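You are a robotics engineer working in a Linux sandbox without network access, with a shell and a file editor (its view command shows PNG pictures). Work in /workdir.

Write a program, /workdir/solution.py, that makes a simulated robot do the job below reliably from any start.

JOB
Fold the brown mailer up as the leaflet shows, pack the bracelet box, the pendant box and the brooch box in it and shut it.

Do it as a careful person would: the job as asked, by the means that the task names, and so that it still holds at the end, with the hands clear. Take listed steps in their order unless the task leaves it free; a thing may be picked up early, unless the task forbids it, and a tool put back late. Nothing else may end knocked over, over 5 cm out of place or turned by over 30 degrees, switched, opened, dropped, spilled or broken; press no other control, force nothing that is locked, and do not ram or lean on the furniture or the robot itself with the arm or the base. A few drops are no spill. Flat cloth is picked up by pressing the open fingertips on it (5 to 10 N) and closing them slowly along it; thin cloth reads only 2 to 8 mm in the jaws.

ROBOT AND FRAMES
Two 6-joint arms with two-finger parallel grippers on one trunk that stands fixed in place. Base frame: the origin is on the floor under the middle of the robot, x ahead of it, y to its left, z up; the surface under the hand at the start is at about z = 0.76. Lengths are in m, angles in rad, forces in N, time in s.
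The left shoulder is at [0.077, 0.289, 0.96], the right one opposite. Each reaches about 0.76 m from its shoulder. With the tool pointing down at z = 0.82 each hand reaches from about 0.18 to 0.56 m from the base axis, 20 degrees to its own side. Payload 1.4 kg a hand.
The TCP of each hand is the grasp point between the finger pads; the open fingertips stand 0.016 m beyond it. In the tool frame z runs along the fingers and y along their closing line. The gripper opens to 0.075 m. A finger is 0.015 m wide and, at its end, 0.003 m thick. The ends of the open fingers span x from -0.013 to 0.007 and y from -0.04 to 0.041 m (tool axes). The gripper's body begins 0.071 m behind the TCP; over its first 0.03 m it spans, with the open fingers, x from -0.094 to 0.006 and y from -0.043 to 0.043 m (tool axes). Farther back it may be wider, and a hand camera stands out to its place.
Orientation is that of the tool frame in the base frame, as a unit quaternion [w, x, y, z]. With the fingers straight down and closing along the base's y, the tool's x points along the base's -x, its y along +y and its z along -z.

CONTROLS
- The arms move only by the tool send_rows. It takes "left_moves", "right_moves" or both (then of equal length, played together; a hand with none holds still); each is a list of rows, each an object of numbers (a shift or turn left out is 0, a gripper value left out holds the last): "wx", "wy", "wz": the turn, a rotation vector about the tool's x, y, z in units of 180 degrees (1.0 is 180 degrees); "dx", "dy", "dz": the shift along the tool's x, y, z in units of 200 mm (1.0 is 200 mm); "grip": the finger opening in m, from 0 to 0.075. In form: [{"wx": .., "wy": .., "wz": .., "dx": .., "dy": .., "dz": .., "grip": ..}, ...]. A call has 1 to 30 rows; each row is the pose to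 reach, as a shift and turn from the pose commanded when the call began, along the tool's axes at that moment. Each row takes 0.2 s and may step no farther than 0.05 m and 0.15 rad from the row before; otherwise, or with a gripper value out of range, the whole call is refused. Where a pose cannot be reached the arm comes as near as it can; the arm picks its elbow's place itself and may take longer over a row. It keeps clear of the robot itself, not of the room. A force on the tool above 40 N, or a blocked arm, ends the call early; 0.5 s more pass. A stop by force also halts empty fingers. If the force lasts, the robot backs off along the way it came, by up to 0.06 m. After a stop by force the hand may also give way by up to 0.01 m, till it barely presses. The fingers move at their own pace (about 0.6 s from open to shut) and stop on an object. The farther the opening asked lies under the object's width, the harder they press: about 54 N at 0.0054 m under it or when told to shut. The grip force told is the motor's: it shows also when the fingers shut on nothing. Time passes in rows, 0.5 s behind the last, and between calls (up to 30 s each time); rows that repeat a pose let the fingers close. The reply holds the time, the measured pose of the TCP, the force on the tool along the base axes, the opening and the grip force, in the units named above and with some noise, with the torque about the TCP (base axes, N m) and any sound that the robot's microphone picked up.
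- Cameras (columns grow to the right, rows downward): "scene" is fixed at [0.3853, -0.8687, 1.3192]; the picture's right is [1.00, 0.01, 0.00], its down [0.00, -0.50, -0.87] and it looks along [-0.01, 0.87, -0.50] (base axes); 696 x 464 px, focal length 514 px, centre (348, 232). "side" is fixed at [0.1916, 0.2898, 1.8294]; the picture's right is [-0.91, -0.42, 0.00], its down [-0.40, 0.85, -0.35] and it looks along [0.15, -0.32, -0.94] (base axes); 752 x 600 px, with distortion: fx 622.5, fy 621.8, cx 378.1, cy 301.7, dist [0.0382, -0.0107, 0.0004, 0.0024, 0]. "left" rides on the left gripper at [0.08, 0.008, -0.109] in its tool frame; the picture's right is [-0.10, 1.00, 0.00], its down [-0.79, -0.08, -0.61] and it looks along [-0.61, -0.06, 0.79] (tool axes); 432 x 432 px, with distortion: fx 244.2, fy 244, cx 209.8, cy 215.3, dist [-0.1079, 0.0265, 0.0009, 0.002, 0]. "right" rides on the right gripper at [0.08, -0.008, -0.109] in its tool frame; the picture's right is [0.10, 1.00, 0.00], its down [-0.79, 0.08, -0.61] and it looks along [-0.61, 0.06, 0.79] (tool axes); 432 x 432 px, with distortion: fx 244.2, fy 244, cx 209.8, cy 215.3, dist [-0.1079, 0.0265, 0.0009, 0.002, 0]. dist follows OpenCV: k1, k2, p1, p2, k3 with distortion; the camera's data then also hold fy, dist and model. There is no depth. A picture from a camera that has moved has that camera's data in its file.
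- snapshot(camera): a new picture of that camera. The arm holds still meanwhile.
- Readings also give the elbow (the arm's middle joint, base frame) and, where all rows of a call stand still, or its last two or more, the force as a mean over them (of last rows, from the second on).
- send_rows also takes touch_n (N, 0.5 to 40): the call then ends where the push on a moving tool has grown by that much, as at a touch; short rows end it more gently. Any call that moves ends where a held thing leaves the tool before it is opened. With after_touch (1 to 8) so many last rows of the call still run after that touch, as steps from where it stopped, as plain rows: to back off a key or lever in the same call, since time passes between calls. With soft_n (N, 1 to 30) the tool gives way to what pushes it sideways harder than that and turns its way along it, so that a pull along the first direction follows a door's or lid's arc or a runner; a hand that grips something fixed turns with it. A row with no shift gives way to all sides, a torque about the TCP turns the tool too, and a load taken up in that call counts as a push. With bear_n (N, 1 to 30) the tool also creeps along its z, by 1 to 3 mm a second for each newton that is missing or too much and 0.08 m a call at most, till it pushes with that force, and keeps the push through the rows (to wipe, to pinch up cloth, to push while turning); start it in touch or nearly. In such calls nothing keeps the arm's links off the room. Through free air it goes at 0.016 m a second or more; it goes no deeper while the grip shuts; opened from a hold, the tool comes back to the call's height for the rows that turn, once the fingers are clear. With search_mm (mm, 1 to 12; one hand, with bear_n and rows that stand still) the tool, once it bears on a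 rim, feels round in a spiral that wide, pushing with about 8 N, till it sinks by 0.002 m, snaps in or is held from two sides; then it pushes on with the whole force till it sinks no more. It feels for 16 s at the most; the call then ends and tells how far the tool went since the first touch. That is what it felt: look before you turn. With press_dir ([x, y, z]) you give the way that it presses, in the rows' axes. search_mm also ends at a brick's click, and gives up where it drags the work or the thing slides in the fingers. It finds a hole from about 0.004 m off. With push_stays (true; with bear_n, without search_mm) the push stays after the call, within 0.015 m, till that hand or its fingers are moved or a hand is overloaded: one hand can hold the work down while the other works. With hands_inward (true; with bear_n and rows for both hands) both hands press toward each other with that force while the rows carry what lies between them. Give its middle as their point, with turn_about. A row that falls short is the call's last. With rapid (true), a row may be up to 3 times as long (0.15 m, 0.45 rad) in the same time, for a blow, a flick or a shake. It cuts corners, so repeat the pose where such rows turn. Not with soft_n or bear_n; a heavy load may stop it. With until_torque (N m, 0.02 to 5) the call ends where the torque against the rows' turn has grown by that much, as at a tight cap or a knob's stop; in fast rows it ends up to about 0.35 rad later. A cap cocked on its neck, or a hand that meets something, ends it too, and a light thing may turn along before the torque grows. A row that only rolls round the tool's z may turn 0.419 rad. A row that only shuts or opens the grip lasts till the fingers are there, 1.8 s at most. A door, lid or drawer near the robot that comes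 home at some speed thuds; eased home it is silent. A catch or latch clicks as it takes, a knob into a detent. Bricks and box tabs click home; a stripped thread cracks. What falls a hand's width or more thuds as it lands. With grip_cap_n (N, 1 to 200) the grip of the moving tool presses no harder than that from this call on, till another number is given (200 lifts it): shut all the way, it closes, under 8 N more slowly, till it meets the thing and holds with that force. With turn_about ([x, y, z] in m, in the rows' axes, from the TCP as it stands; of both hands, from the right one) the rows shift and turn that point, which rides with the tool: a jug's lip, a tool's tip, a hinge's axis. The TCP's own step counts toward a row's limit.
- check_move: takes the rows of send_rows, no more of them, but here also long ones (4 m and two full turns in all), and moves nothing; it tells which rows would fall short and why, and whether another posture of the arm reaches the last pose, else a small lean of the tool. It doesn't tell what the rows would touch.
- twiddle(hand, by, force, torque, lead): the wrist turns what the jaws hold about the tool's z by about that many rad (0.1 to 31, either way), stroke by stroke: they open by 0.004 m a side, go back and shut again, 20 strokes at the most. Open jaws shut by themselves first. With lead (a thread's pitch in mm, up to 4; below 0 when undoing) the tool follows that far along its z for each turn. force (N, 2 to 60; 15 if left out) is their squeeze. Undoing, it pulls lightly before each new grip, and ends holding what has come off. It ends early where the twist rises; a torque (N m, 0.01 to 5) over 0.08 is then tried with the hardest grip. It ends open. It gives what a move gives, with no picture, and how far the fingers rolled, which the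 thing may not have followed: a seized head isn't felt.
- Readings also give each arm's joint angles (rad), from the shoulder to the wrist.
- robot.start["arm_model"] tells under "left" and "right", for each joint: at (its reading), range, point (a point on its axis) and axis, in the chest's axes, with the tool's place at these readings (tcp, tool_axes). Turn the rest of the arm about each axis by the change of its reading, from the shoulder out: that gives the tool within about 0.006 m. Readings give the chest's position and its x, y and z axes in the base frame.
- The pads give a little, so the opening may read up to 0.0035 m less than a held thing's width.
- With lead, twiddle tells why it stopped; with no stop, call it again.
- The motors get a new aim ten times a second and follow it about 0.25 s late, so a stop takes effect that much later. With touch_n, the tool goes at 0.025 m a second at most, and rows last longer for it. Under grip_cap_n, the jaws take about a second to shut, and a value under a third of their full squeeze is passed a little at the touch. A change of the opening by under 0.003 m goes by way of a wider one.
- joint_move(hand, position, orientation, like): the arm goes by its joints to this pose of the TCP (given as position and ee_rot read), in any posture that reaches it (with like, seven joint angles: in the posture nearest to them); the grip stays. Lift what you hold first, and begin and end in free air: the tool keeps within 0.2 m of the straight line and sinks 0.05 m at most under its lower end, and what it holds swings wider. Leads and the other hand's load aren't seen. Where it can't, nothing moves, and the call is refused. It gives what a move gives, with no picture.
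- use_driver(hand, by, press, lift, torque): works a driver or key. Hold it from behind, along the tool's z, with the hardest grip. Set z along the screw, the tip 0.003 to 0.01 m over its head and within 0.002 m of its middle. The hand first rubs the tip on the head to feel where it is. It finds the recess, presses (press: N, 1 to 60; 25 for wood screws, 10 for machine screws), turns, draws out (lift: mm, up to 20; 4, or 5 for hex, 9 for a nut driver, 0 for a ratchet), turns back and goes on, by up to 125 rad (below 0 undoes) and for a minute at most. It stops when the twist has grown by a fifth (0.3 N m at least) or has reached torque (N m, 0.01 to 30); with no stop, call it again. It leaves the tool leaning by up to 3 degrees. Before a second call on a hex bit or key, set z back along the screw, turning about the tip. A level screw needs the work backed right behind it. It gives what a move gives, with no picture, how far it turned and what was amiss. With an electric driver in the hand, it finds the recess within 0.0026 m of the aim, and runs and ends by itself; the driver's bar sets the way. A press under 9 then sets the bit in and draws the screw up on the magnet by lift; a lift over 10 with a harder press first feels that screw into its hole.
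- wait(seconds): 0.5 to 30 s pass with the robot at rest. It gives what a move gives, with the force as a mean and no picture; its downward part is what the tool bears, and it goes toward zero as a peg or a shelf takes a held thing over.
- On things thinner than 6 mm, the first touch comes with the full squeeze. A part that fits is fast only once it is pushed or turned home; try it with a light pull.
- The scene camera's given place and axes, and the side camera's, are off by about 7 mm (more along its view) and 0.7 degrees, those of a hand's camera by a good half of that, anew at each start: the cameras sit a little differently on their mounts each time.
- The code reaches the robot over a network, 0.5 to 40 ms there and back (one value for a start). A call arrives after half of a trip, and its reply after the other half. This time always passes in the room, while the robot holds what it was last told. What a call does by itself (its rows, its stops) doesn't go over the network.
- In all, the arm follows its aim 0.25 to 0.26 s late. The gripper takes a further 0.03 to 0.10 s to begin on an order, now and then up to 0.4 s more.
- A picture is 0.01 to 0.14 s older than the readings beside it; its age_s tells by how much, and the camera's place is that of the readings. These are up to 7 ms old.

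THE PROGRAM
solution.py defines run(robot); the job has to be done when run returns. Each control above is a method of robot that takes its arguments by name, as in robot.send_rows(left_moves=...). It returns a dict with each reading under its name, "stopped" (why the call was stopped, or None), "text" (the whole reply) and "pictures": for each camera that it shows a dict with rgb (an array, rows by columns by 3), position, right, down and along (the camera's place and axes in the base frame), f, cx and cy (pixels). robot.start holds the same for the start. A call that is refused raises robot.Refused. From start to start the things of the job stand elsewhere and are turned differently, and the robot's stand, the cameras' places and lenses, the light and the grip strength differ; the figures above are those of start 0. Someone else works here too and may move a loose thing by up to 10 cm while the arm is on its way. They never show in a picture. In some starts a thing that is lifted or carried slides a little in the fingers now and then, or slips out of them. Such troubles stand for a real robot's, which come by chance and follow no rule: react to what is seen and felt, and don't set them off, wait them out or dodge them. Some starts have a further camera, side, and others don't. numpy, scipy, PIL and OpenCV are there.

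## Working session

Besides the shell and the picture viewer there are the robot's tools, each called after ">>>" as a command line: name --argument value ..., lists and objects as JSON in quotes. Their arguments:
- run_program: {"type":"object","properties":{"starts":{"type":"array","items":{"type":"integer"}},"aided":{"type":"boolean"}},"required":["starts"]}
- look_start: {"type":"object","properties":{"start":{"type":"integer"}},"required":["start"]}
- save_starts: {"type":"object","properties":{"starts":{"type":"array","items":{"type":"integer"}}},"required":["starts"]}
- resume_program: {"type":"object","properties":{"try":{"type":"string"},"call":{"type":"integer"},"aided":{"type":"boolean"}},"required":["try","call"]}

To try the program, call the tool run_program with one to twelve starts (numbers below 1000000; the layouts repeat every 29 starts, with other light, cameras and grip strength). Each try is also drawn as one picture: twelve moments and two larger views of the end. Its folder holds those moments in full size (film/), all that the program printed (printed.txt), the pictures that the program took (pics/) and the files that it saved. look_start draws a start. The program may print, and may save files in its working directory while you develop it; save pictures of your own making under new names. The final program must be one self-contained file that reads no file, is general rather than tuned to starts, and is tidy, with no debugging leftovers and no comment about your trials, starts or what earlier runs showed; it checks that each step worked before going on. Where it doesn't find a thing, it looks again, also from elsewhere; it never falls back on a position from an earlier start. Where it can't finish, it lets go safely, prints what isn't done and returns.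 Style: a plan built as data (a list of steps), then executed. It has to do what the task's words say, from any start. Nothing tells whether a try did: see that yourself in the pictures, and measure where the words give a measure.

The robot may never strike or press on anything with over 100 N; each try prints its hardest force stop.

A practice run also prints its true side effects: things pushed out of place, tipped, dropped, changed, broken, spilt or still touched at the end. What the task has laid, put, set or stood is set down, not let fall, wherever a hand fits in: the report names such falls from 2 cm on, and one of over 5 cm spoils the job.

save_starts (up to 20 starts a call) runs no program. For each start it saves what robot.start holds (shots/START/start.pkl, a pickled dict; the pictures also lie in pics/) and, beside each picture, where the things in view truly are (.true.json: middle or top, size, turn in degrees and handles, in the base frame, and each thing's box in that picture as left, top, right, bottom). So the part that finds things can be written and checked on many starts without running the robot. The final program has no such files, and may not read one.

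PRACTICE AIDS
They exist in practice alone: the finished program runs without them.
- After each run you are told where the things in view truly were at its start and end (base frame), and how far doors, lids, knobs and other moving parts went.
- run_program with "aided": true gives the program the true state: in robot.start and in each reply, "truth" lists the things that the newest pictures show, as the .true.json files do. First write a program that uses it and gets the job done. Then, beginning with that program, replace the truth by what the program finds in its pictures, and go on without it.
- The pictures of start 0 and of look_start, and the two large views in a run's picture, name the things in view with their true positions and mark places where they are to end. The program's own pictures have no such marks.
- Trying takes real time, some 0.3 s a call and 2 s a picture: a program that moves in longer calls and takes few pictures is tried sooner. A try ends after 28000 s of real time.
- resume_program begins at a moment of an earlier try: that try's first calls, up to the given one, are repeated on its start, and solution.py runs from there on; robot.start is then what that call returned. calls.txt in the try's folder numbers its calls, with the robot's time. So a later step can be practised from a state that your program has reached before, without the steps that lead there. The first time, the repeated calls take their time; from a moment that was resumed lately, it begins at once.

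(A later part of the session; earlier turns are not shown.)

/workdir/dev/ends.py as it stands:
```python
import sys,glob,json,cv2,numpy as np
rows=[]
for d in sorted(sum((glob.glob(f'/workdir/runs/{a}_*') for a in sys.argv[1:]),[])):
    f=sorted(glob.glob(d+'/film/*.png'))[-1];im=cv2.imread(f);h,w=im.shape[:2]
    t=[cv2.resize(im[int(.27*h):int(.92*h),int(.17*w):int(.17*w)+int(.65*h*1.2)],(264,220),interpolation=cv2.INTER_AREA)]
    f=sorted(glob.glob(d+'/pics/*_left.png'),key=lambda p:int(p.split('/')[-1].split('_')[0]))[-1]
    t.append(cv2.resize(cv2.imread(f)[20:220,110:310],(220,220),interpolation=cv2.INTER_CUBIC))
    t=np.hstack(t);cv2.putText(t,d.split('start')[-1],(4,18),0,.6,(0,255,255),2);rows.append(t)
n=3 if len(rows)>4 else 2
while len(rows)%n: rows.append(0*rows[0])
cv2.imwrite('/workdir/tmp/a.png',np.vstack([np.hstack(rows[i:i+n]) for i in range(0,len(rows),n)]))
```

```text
truly, at the end (base frame, m): brown mailer middle [0.422, 0.128, 0.761], turned -88.0 degrees; bracelet box middle [0.458, 0.125, 0.772], turned -91.0 degrees; brown mailer inside top [0.426, 0.128, 0.763], turned -88.0 degrees; pendant box middle [0.397, 0.153, 0.772], turned 93.0 degrees; brooch box middle [0.401, 0.068, 0.772], turned 3.0 degrees; brown mailer left wall top middle [0.417, 0.233, 0.833], turned to 86.7 degrees (shut 90.0, open 0.0); brown mailer right wall top middle [0.427, 0.023, 0.833], turned to 88.2 degrees (shut 90.0, open 0.0); brown mailer left front ear middle [0.379, 0.232, 0.797], turned to 89.6 degrees (shut 90.0, open 0.0); brown mailer left lid wing middle [0.418, 0.222, 0.804], turned to 96.4 degrees (shut 90.0, open 0.0); brown mailer left outer wall middle [0.417, 0.237, 0.797], turned to 89.6 degrees (shut 90.0, open 0.0); brown mailer left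 inner wall middle [0.418, 0.23, 0.798], turned to 92.7 degrees (shut 90.0, open 0.0); brown mailer right front ear middle [0.388, 0.022, 0.797], turned to 89.6 degrees (shut 90.0, open 0.0); brown mailer right lid wing middle [0.426, 0.034, 0.804], turned to 96.1 degrees (shut 90.0, open 0.0); brown mailer right outer wall middle [0.427, 0.02, 0.797], turned to 89.6 degrees (shut 90.0, open 0.0); brown mailer right inner wall middle [0.426, 0.027, 0.798], turned to 91.3 degrees (shut 90.0, open 0.0); brown mailer left back ear middle [0.453, 0.235, 0.795], turned to 89.6 degrees (shut 90.0, open 0.0)
truly, parts that move: brown mailer left front ear turns from 90 (shut) to 0 (open) degrees: -0 at the start, -67.3 to 157.9 on the way, 89.6 at the end; brown mailer front wall turns from 90 (shut) to 0 (open) degrees: 0 at the start, 0 to 157.9 on the way, 87.1 at the end; brown mailer left outer wall turns from 90 (shut) to 0 (open) degrees: 0 at the start, -0.1 to 90.4 on the way, 89.6 at the end; brown mailer left wall top turns from 90 (shut) to 0 (open) degrees: 0 at the start, 0 to 98.3 on the way, 86.7 at the end; brown mailer right front ear turns from 90 (shut) to 0 (open) degrees: -0 at the start, -67.3 to 155.1 on the way, 89.6 at the end; brown mailer left inner wall turns from 90 (shut) to 0 (open) degrees: 0 at the start, 0 to 109.5 on the way, 92.7 at the end; brown mailer left back ear turns from 90 (shut) to 0 (open) degrees: 0 at the start, -78.1 to 155.2 on the way, 89.6 at the end; brown mailer back wall turns from 90 (shut) to 0 (open) degrees: -0 at the start, -0 to 161.3 on the way, 91.1 at the end
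The mailer is folded, packed and shut.

start 999331: the program ran to its end; ended at 1156 s after 606 calls; force stops 0; side effects: none; picture: runs/098_start999331/film.png
truly, at the start (base frame, m): brown mailer middle [0.343, 0.186, 0.761], turned -111.0 degrees; bracelet box middle [0.432, -0.206, 0.769], turned 3.0 degrees; brown mailer inside top [0.346, 0.185, 0.763], turned -111.0 degrees; pendant box middle [0.389, -0.08, 0.769], turned -91.0 degrees; brooch box middle [0.292, -0.125, 0.769], turned -120.0 degrees; brown mailer right outer wall middle [0.291, 0.052, 0.761], turned to 0.0 degrees (shut 90.0, open 0.0); earbud case lid middle [0.335, -0.579, 0.788], turned to -0.0 degrees (shut 0.0, open 105.0); brown mailer right front ear middle [0.2, 0.096, 0.761], turned to -0.0 degrees (shut 90.0, open 0.0); brown mailer right wall top middle [0.277, 0.016, 0.761], turned to 0.0 degrees (shut 90.0, open 0.0); brown mailer front wall middle [0.248, 0.223, 0.761], turned to 0.0 degrees (shut 90.0, open 0.0); glue gun power key middle [0.462, -0.421, 0.826], slid to -0.0 (shut 0.0, open 0.002); phone middle [0.318, -0.573, 0.765], turned -144.0 degrees; earbud case middle [0.336, -0.58, 0.776], turned -105.0 degrees; glue gun trigger middle [0.451, -0.394, 0.813], turned to -0.0 degrees (shut 0.0, open 20.0); brown mailer right back ear middle [0.389, 0.024, 0.761], turned to 0.0 degrees (shut 90.0, open 0.0); brown mailer back wall middle [0.438, 0.15, 0.761], turned to -0.0 degrees (shut 90.0, open 0.0)
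truly, at the end (base frame, m): brown mailer middle [0.414, 0.132, 0.761], turned -86.0 degrees; bracelet box middle [0.453, 0.133, 0.772], turned 96.0 degrees; pendant box middle [0.387, 0.159, 0.772], turned -86.0 degrees; brooch box middle [0.391, 0.075, 0.772], turned -85.0 degrees; brown mailer left wall top middle [0.407, 0.237, 0.833], turned to 84.7 degrees (shut 90.0, open 0.0); brown mailer right wall top middle [0.42, 0.027, 0.833], turned to 87.4 degrees (shut 90.0, open 0.0); brown mailer left front ear middle [0.369, 0.235, 0.797], turned to 89.6 degrees (shut 90.0, open 0.0); brown mailer left lid wing middle [0.408, 0.226, 0.804], turned to 96.6 degrees (shut 90.0, open 0.0); brown mailer left outer wall middle [0.407, 0.24, 0.797], turned to 89.6 degrees (shut 90.0, open 0.0); brown mailer left inner wall middle [0.407, 0.233, 0.798], turned to 94.7 degrees (shut 90.0, open 0.0); brown mailer right front ear middle [0.382, 0.025, 0.797], turned to 89.6 degrees (shut 90.0, open 0.0); brown mailer right lid wing middle [0.42, 0.038, 0.804], turned to 96.5 degrees (shut 90.0, open 0.0); brown mailer right outer wall middle [0.421, 0.024, 0.797], turned to 89.6 degrees (shut 90.0, open 0.0); brown mailer right inner wall middle [0.42, 0.031, 0.798], turned to 92.0 degrees (shut 90.0, open 0.0); brown mailer left back ear middle [0.443, 0.239, 0.795], turned to 89.6 degrees (shut 90.0, open 0.0); brown mailer lid middle [0.414, 0.132, 0.83], turned to 91.0 degrees (shut 90.0, open 0.0)
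truly, parts that move: brown mailer right outer wall turns from 90 (shut) to 0 (open) degrees: 0 at the start, -0.1 to 90.4 on the way, 89.6 at the end; earbud case lid turns from 0 (shut) to 105 (open) degrees: -0 at the start, -0 to -0 on the way, -0 at the end; brown mailer right front ear turns from 90 (shut) to 0 (open) degrees: -0 at the start, -65.3 to 157.2 on the way, 89.6 at the end; brown mailer right wall top turns from 90 (shut) to 0 (open) degrees: 0 at the start, 0 to 98.9 on the way, 87.4 at the end; brown mailer front wall turns from 90 (shut) to 0 (open) degrees: 0 at the start, 0 to 157.3 on the way, 87 at the end; glue gun power key slides from 0 (shut) to 2 (open) mm: -0 at the start, -0 to -0 on the way, -0 at the end; glue gun trigger turns from 0 (shut) to 20 (open) degrees: -0 at the start, -0 to -0 on the way, -0 at the end; brown mailer right back ear turns from 90 (shut) to 0 (open) degrees: 0 at the start, -76.4 to 154.1 on the way, 89.6 at the end
The mailer is folded, packed and shut.
```

```bash
cd /workdir; cmp solution.py keep/sol_098.py && echo same; python3 dev/ends.py 098
```

```text
same
```

View /workdir/tmp/a.png

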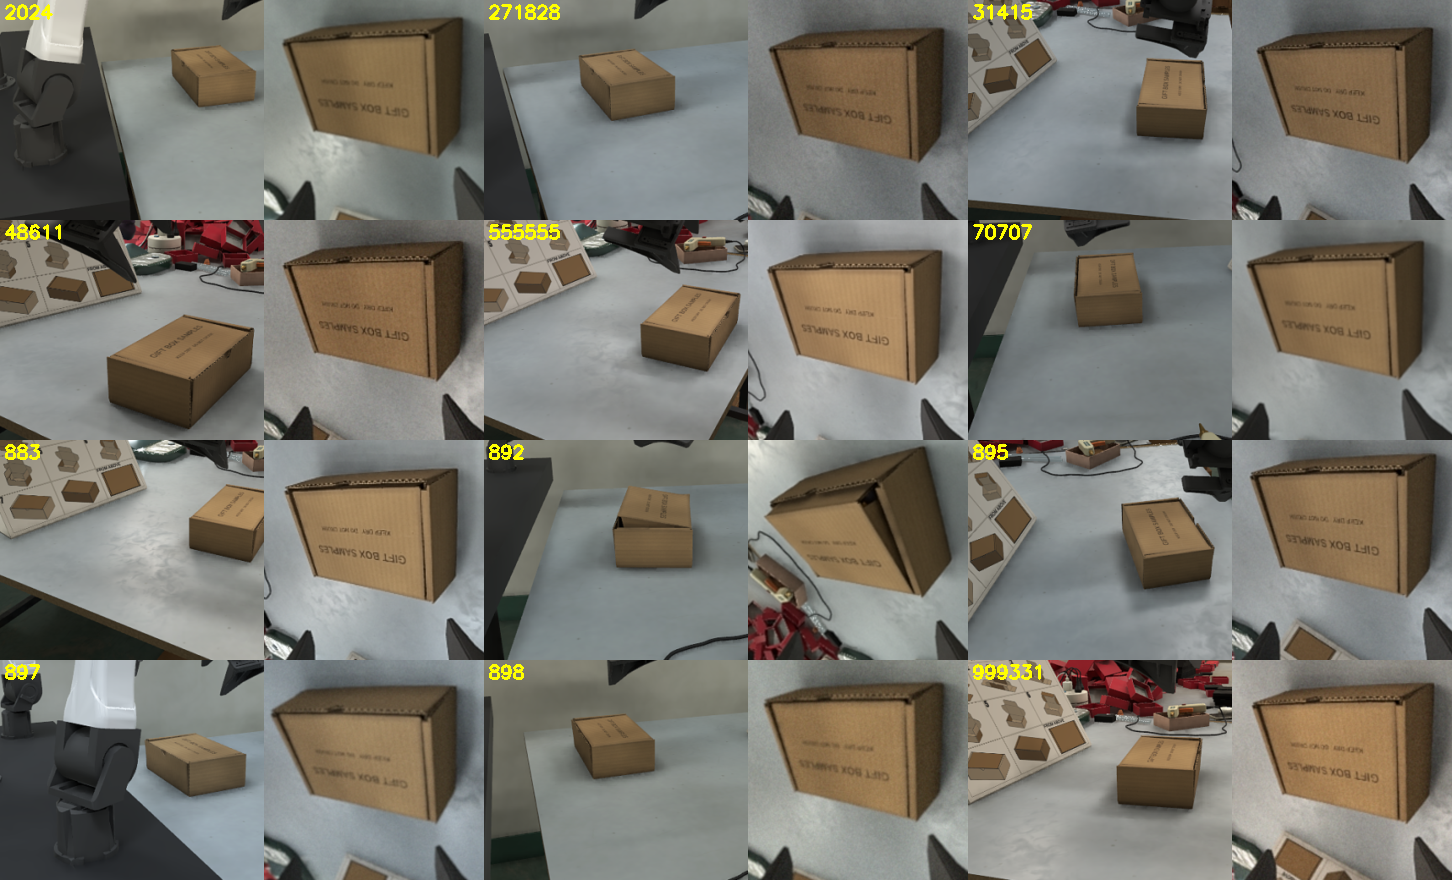

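View /workdir/runs/098_start892/film.png

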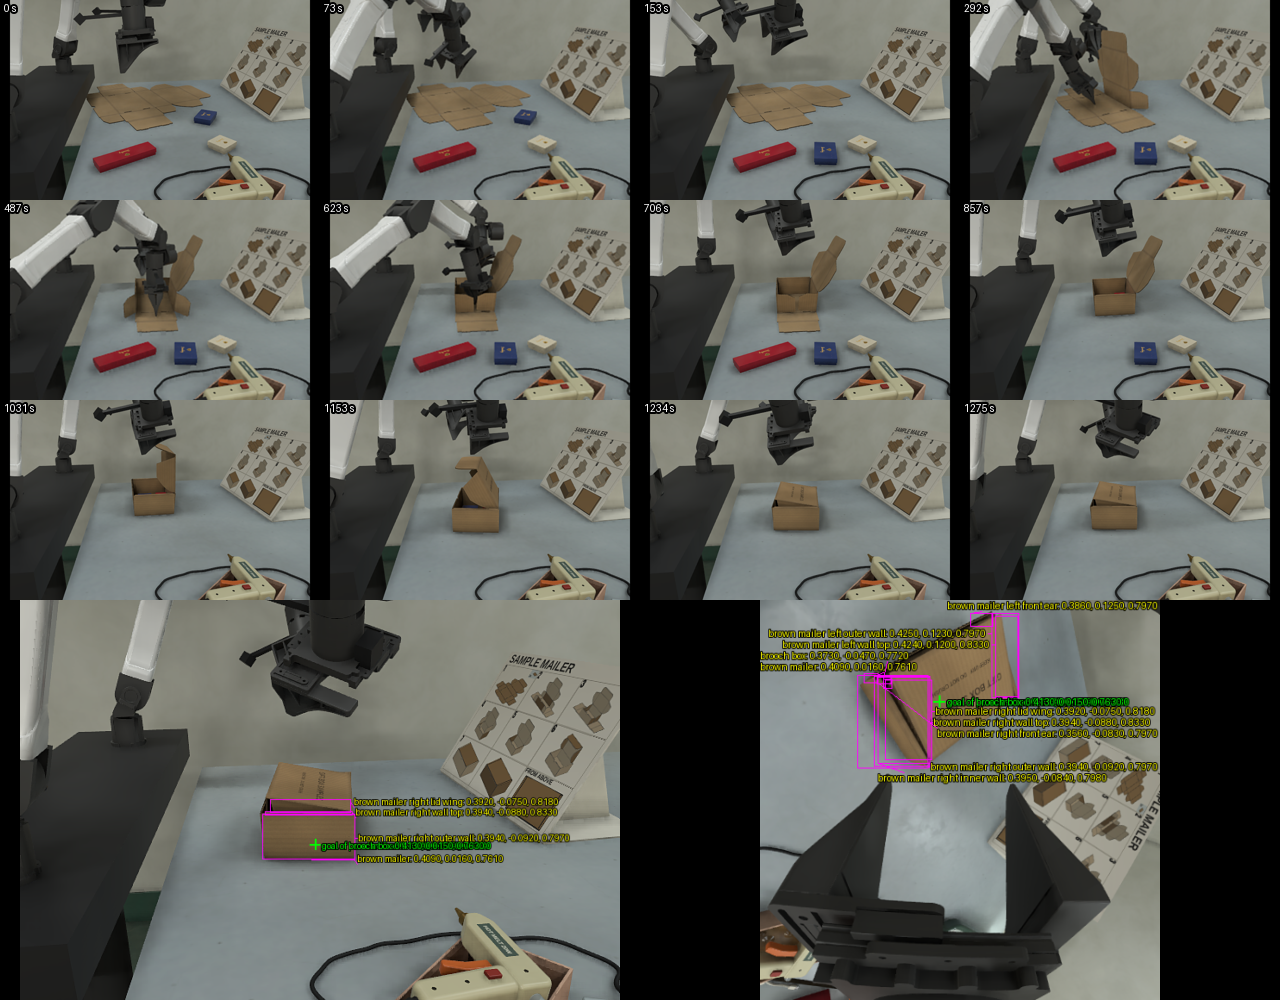

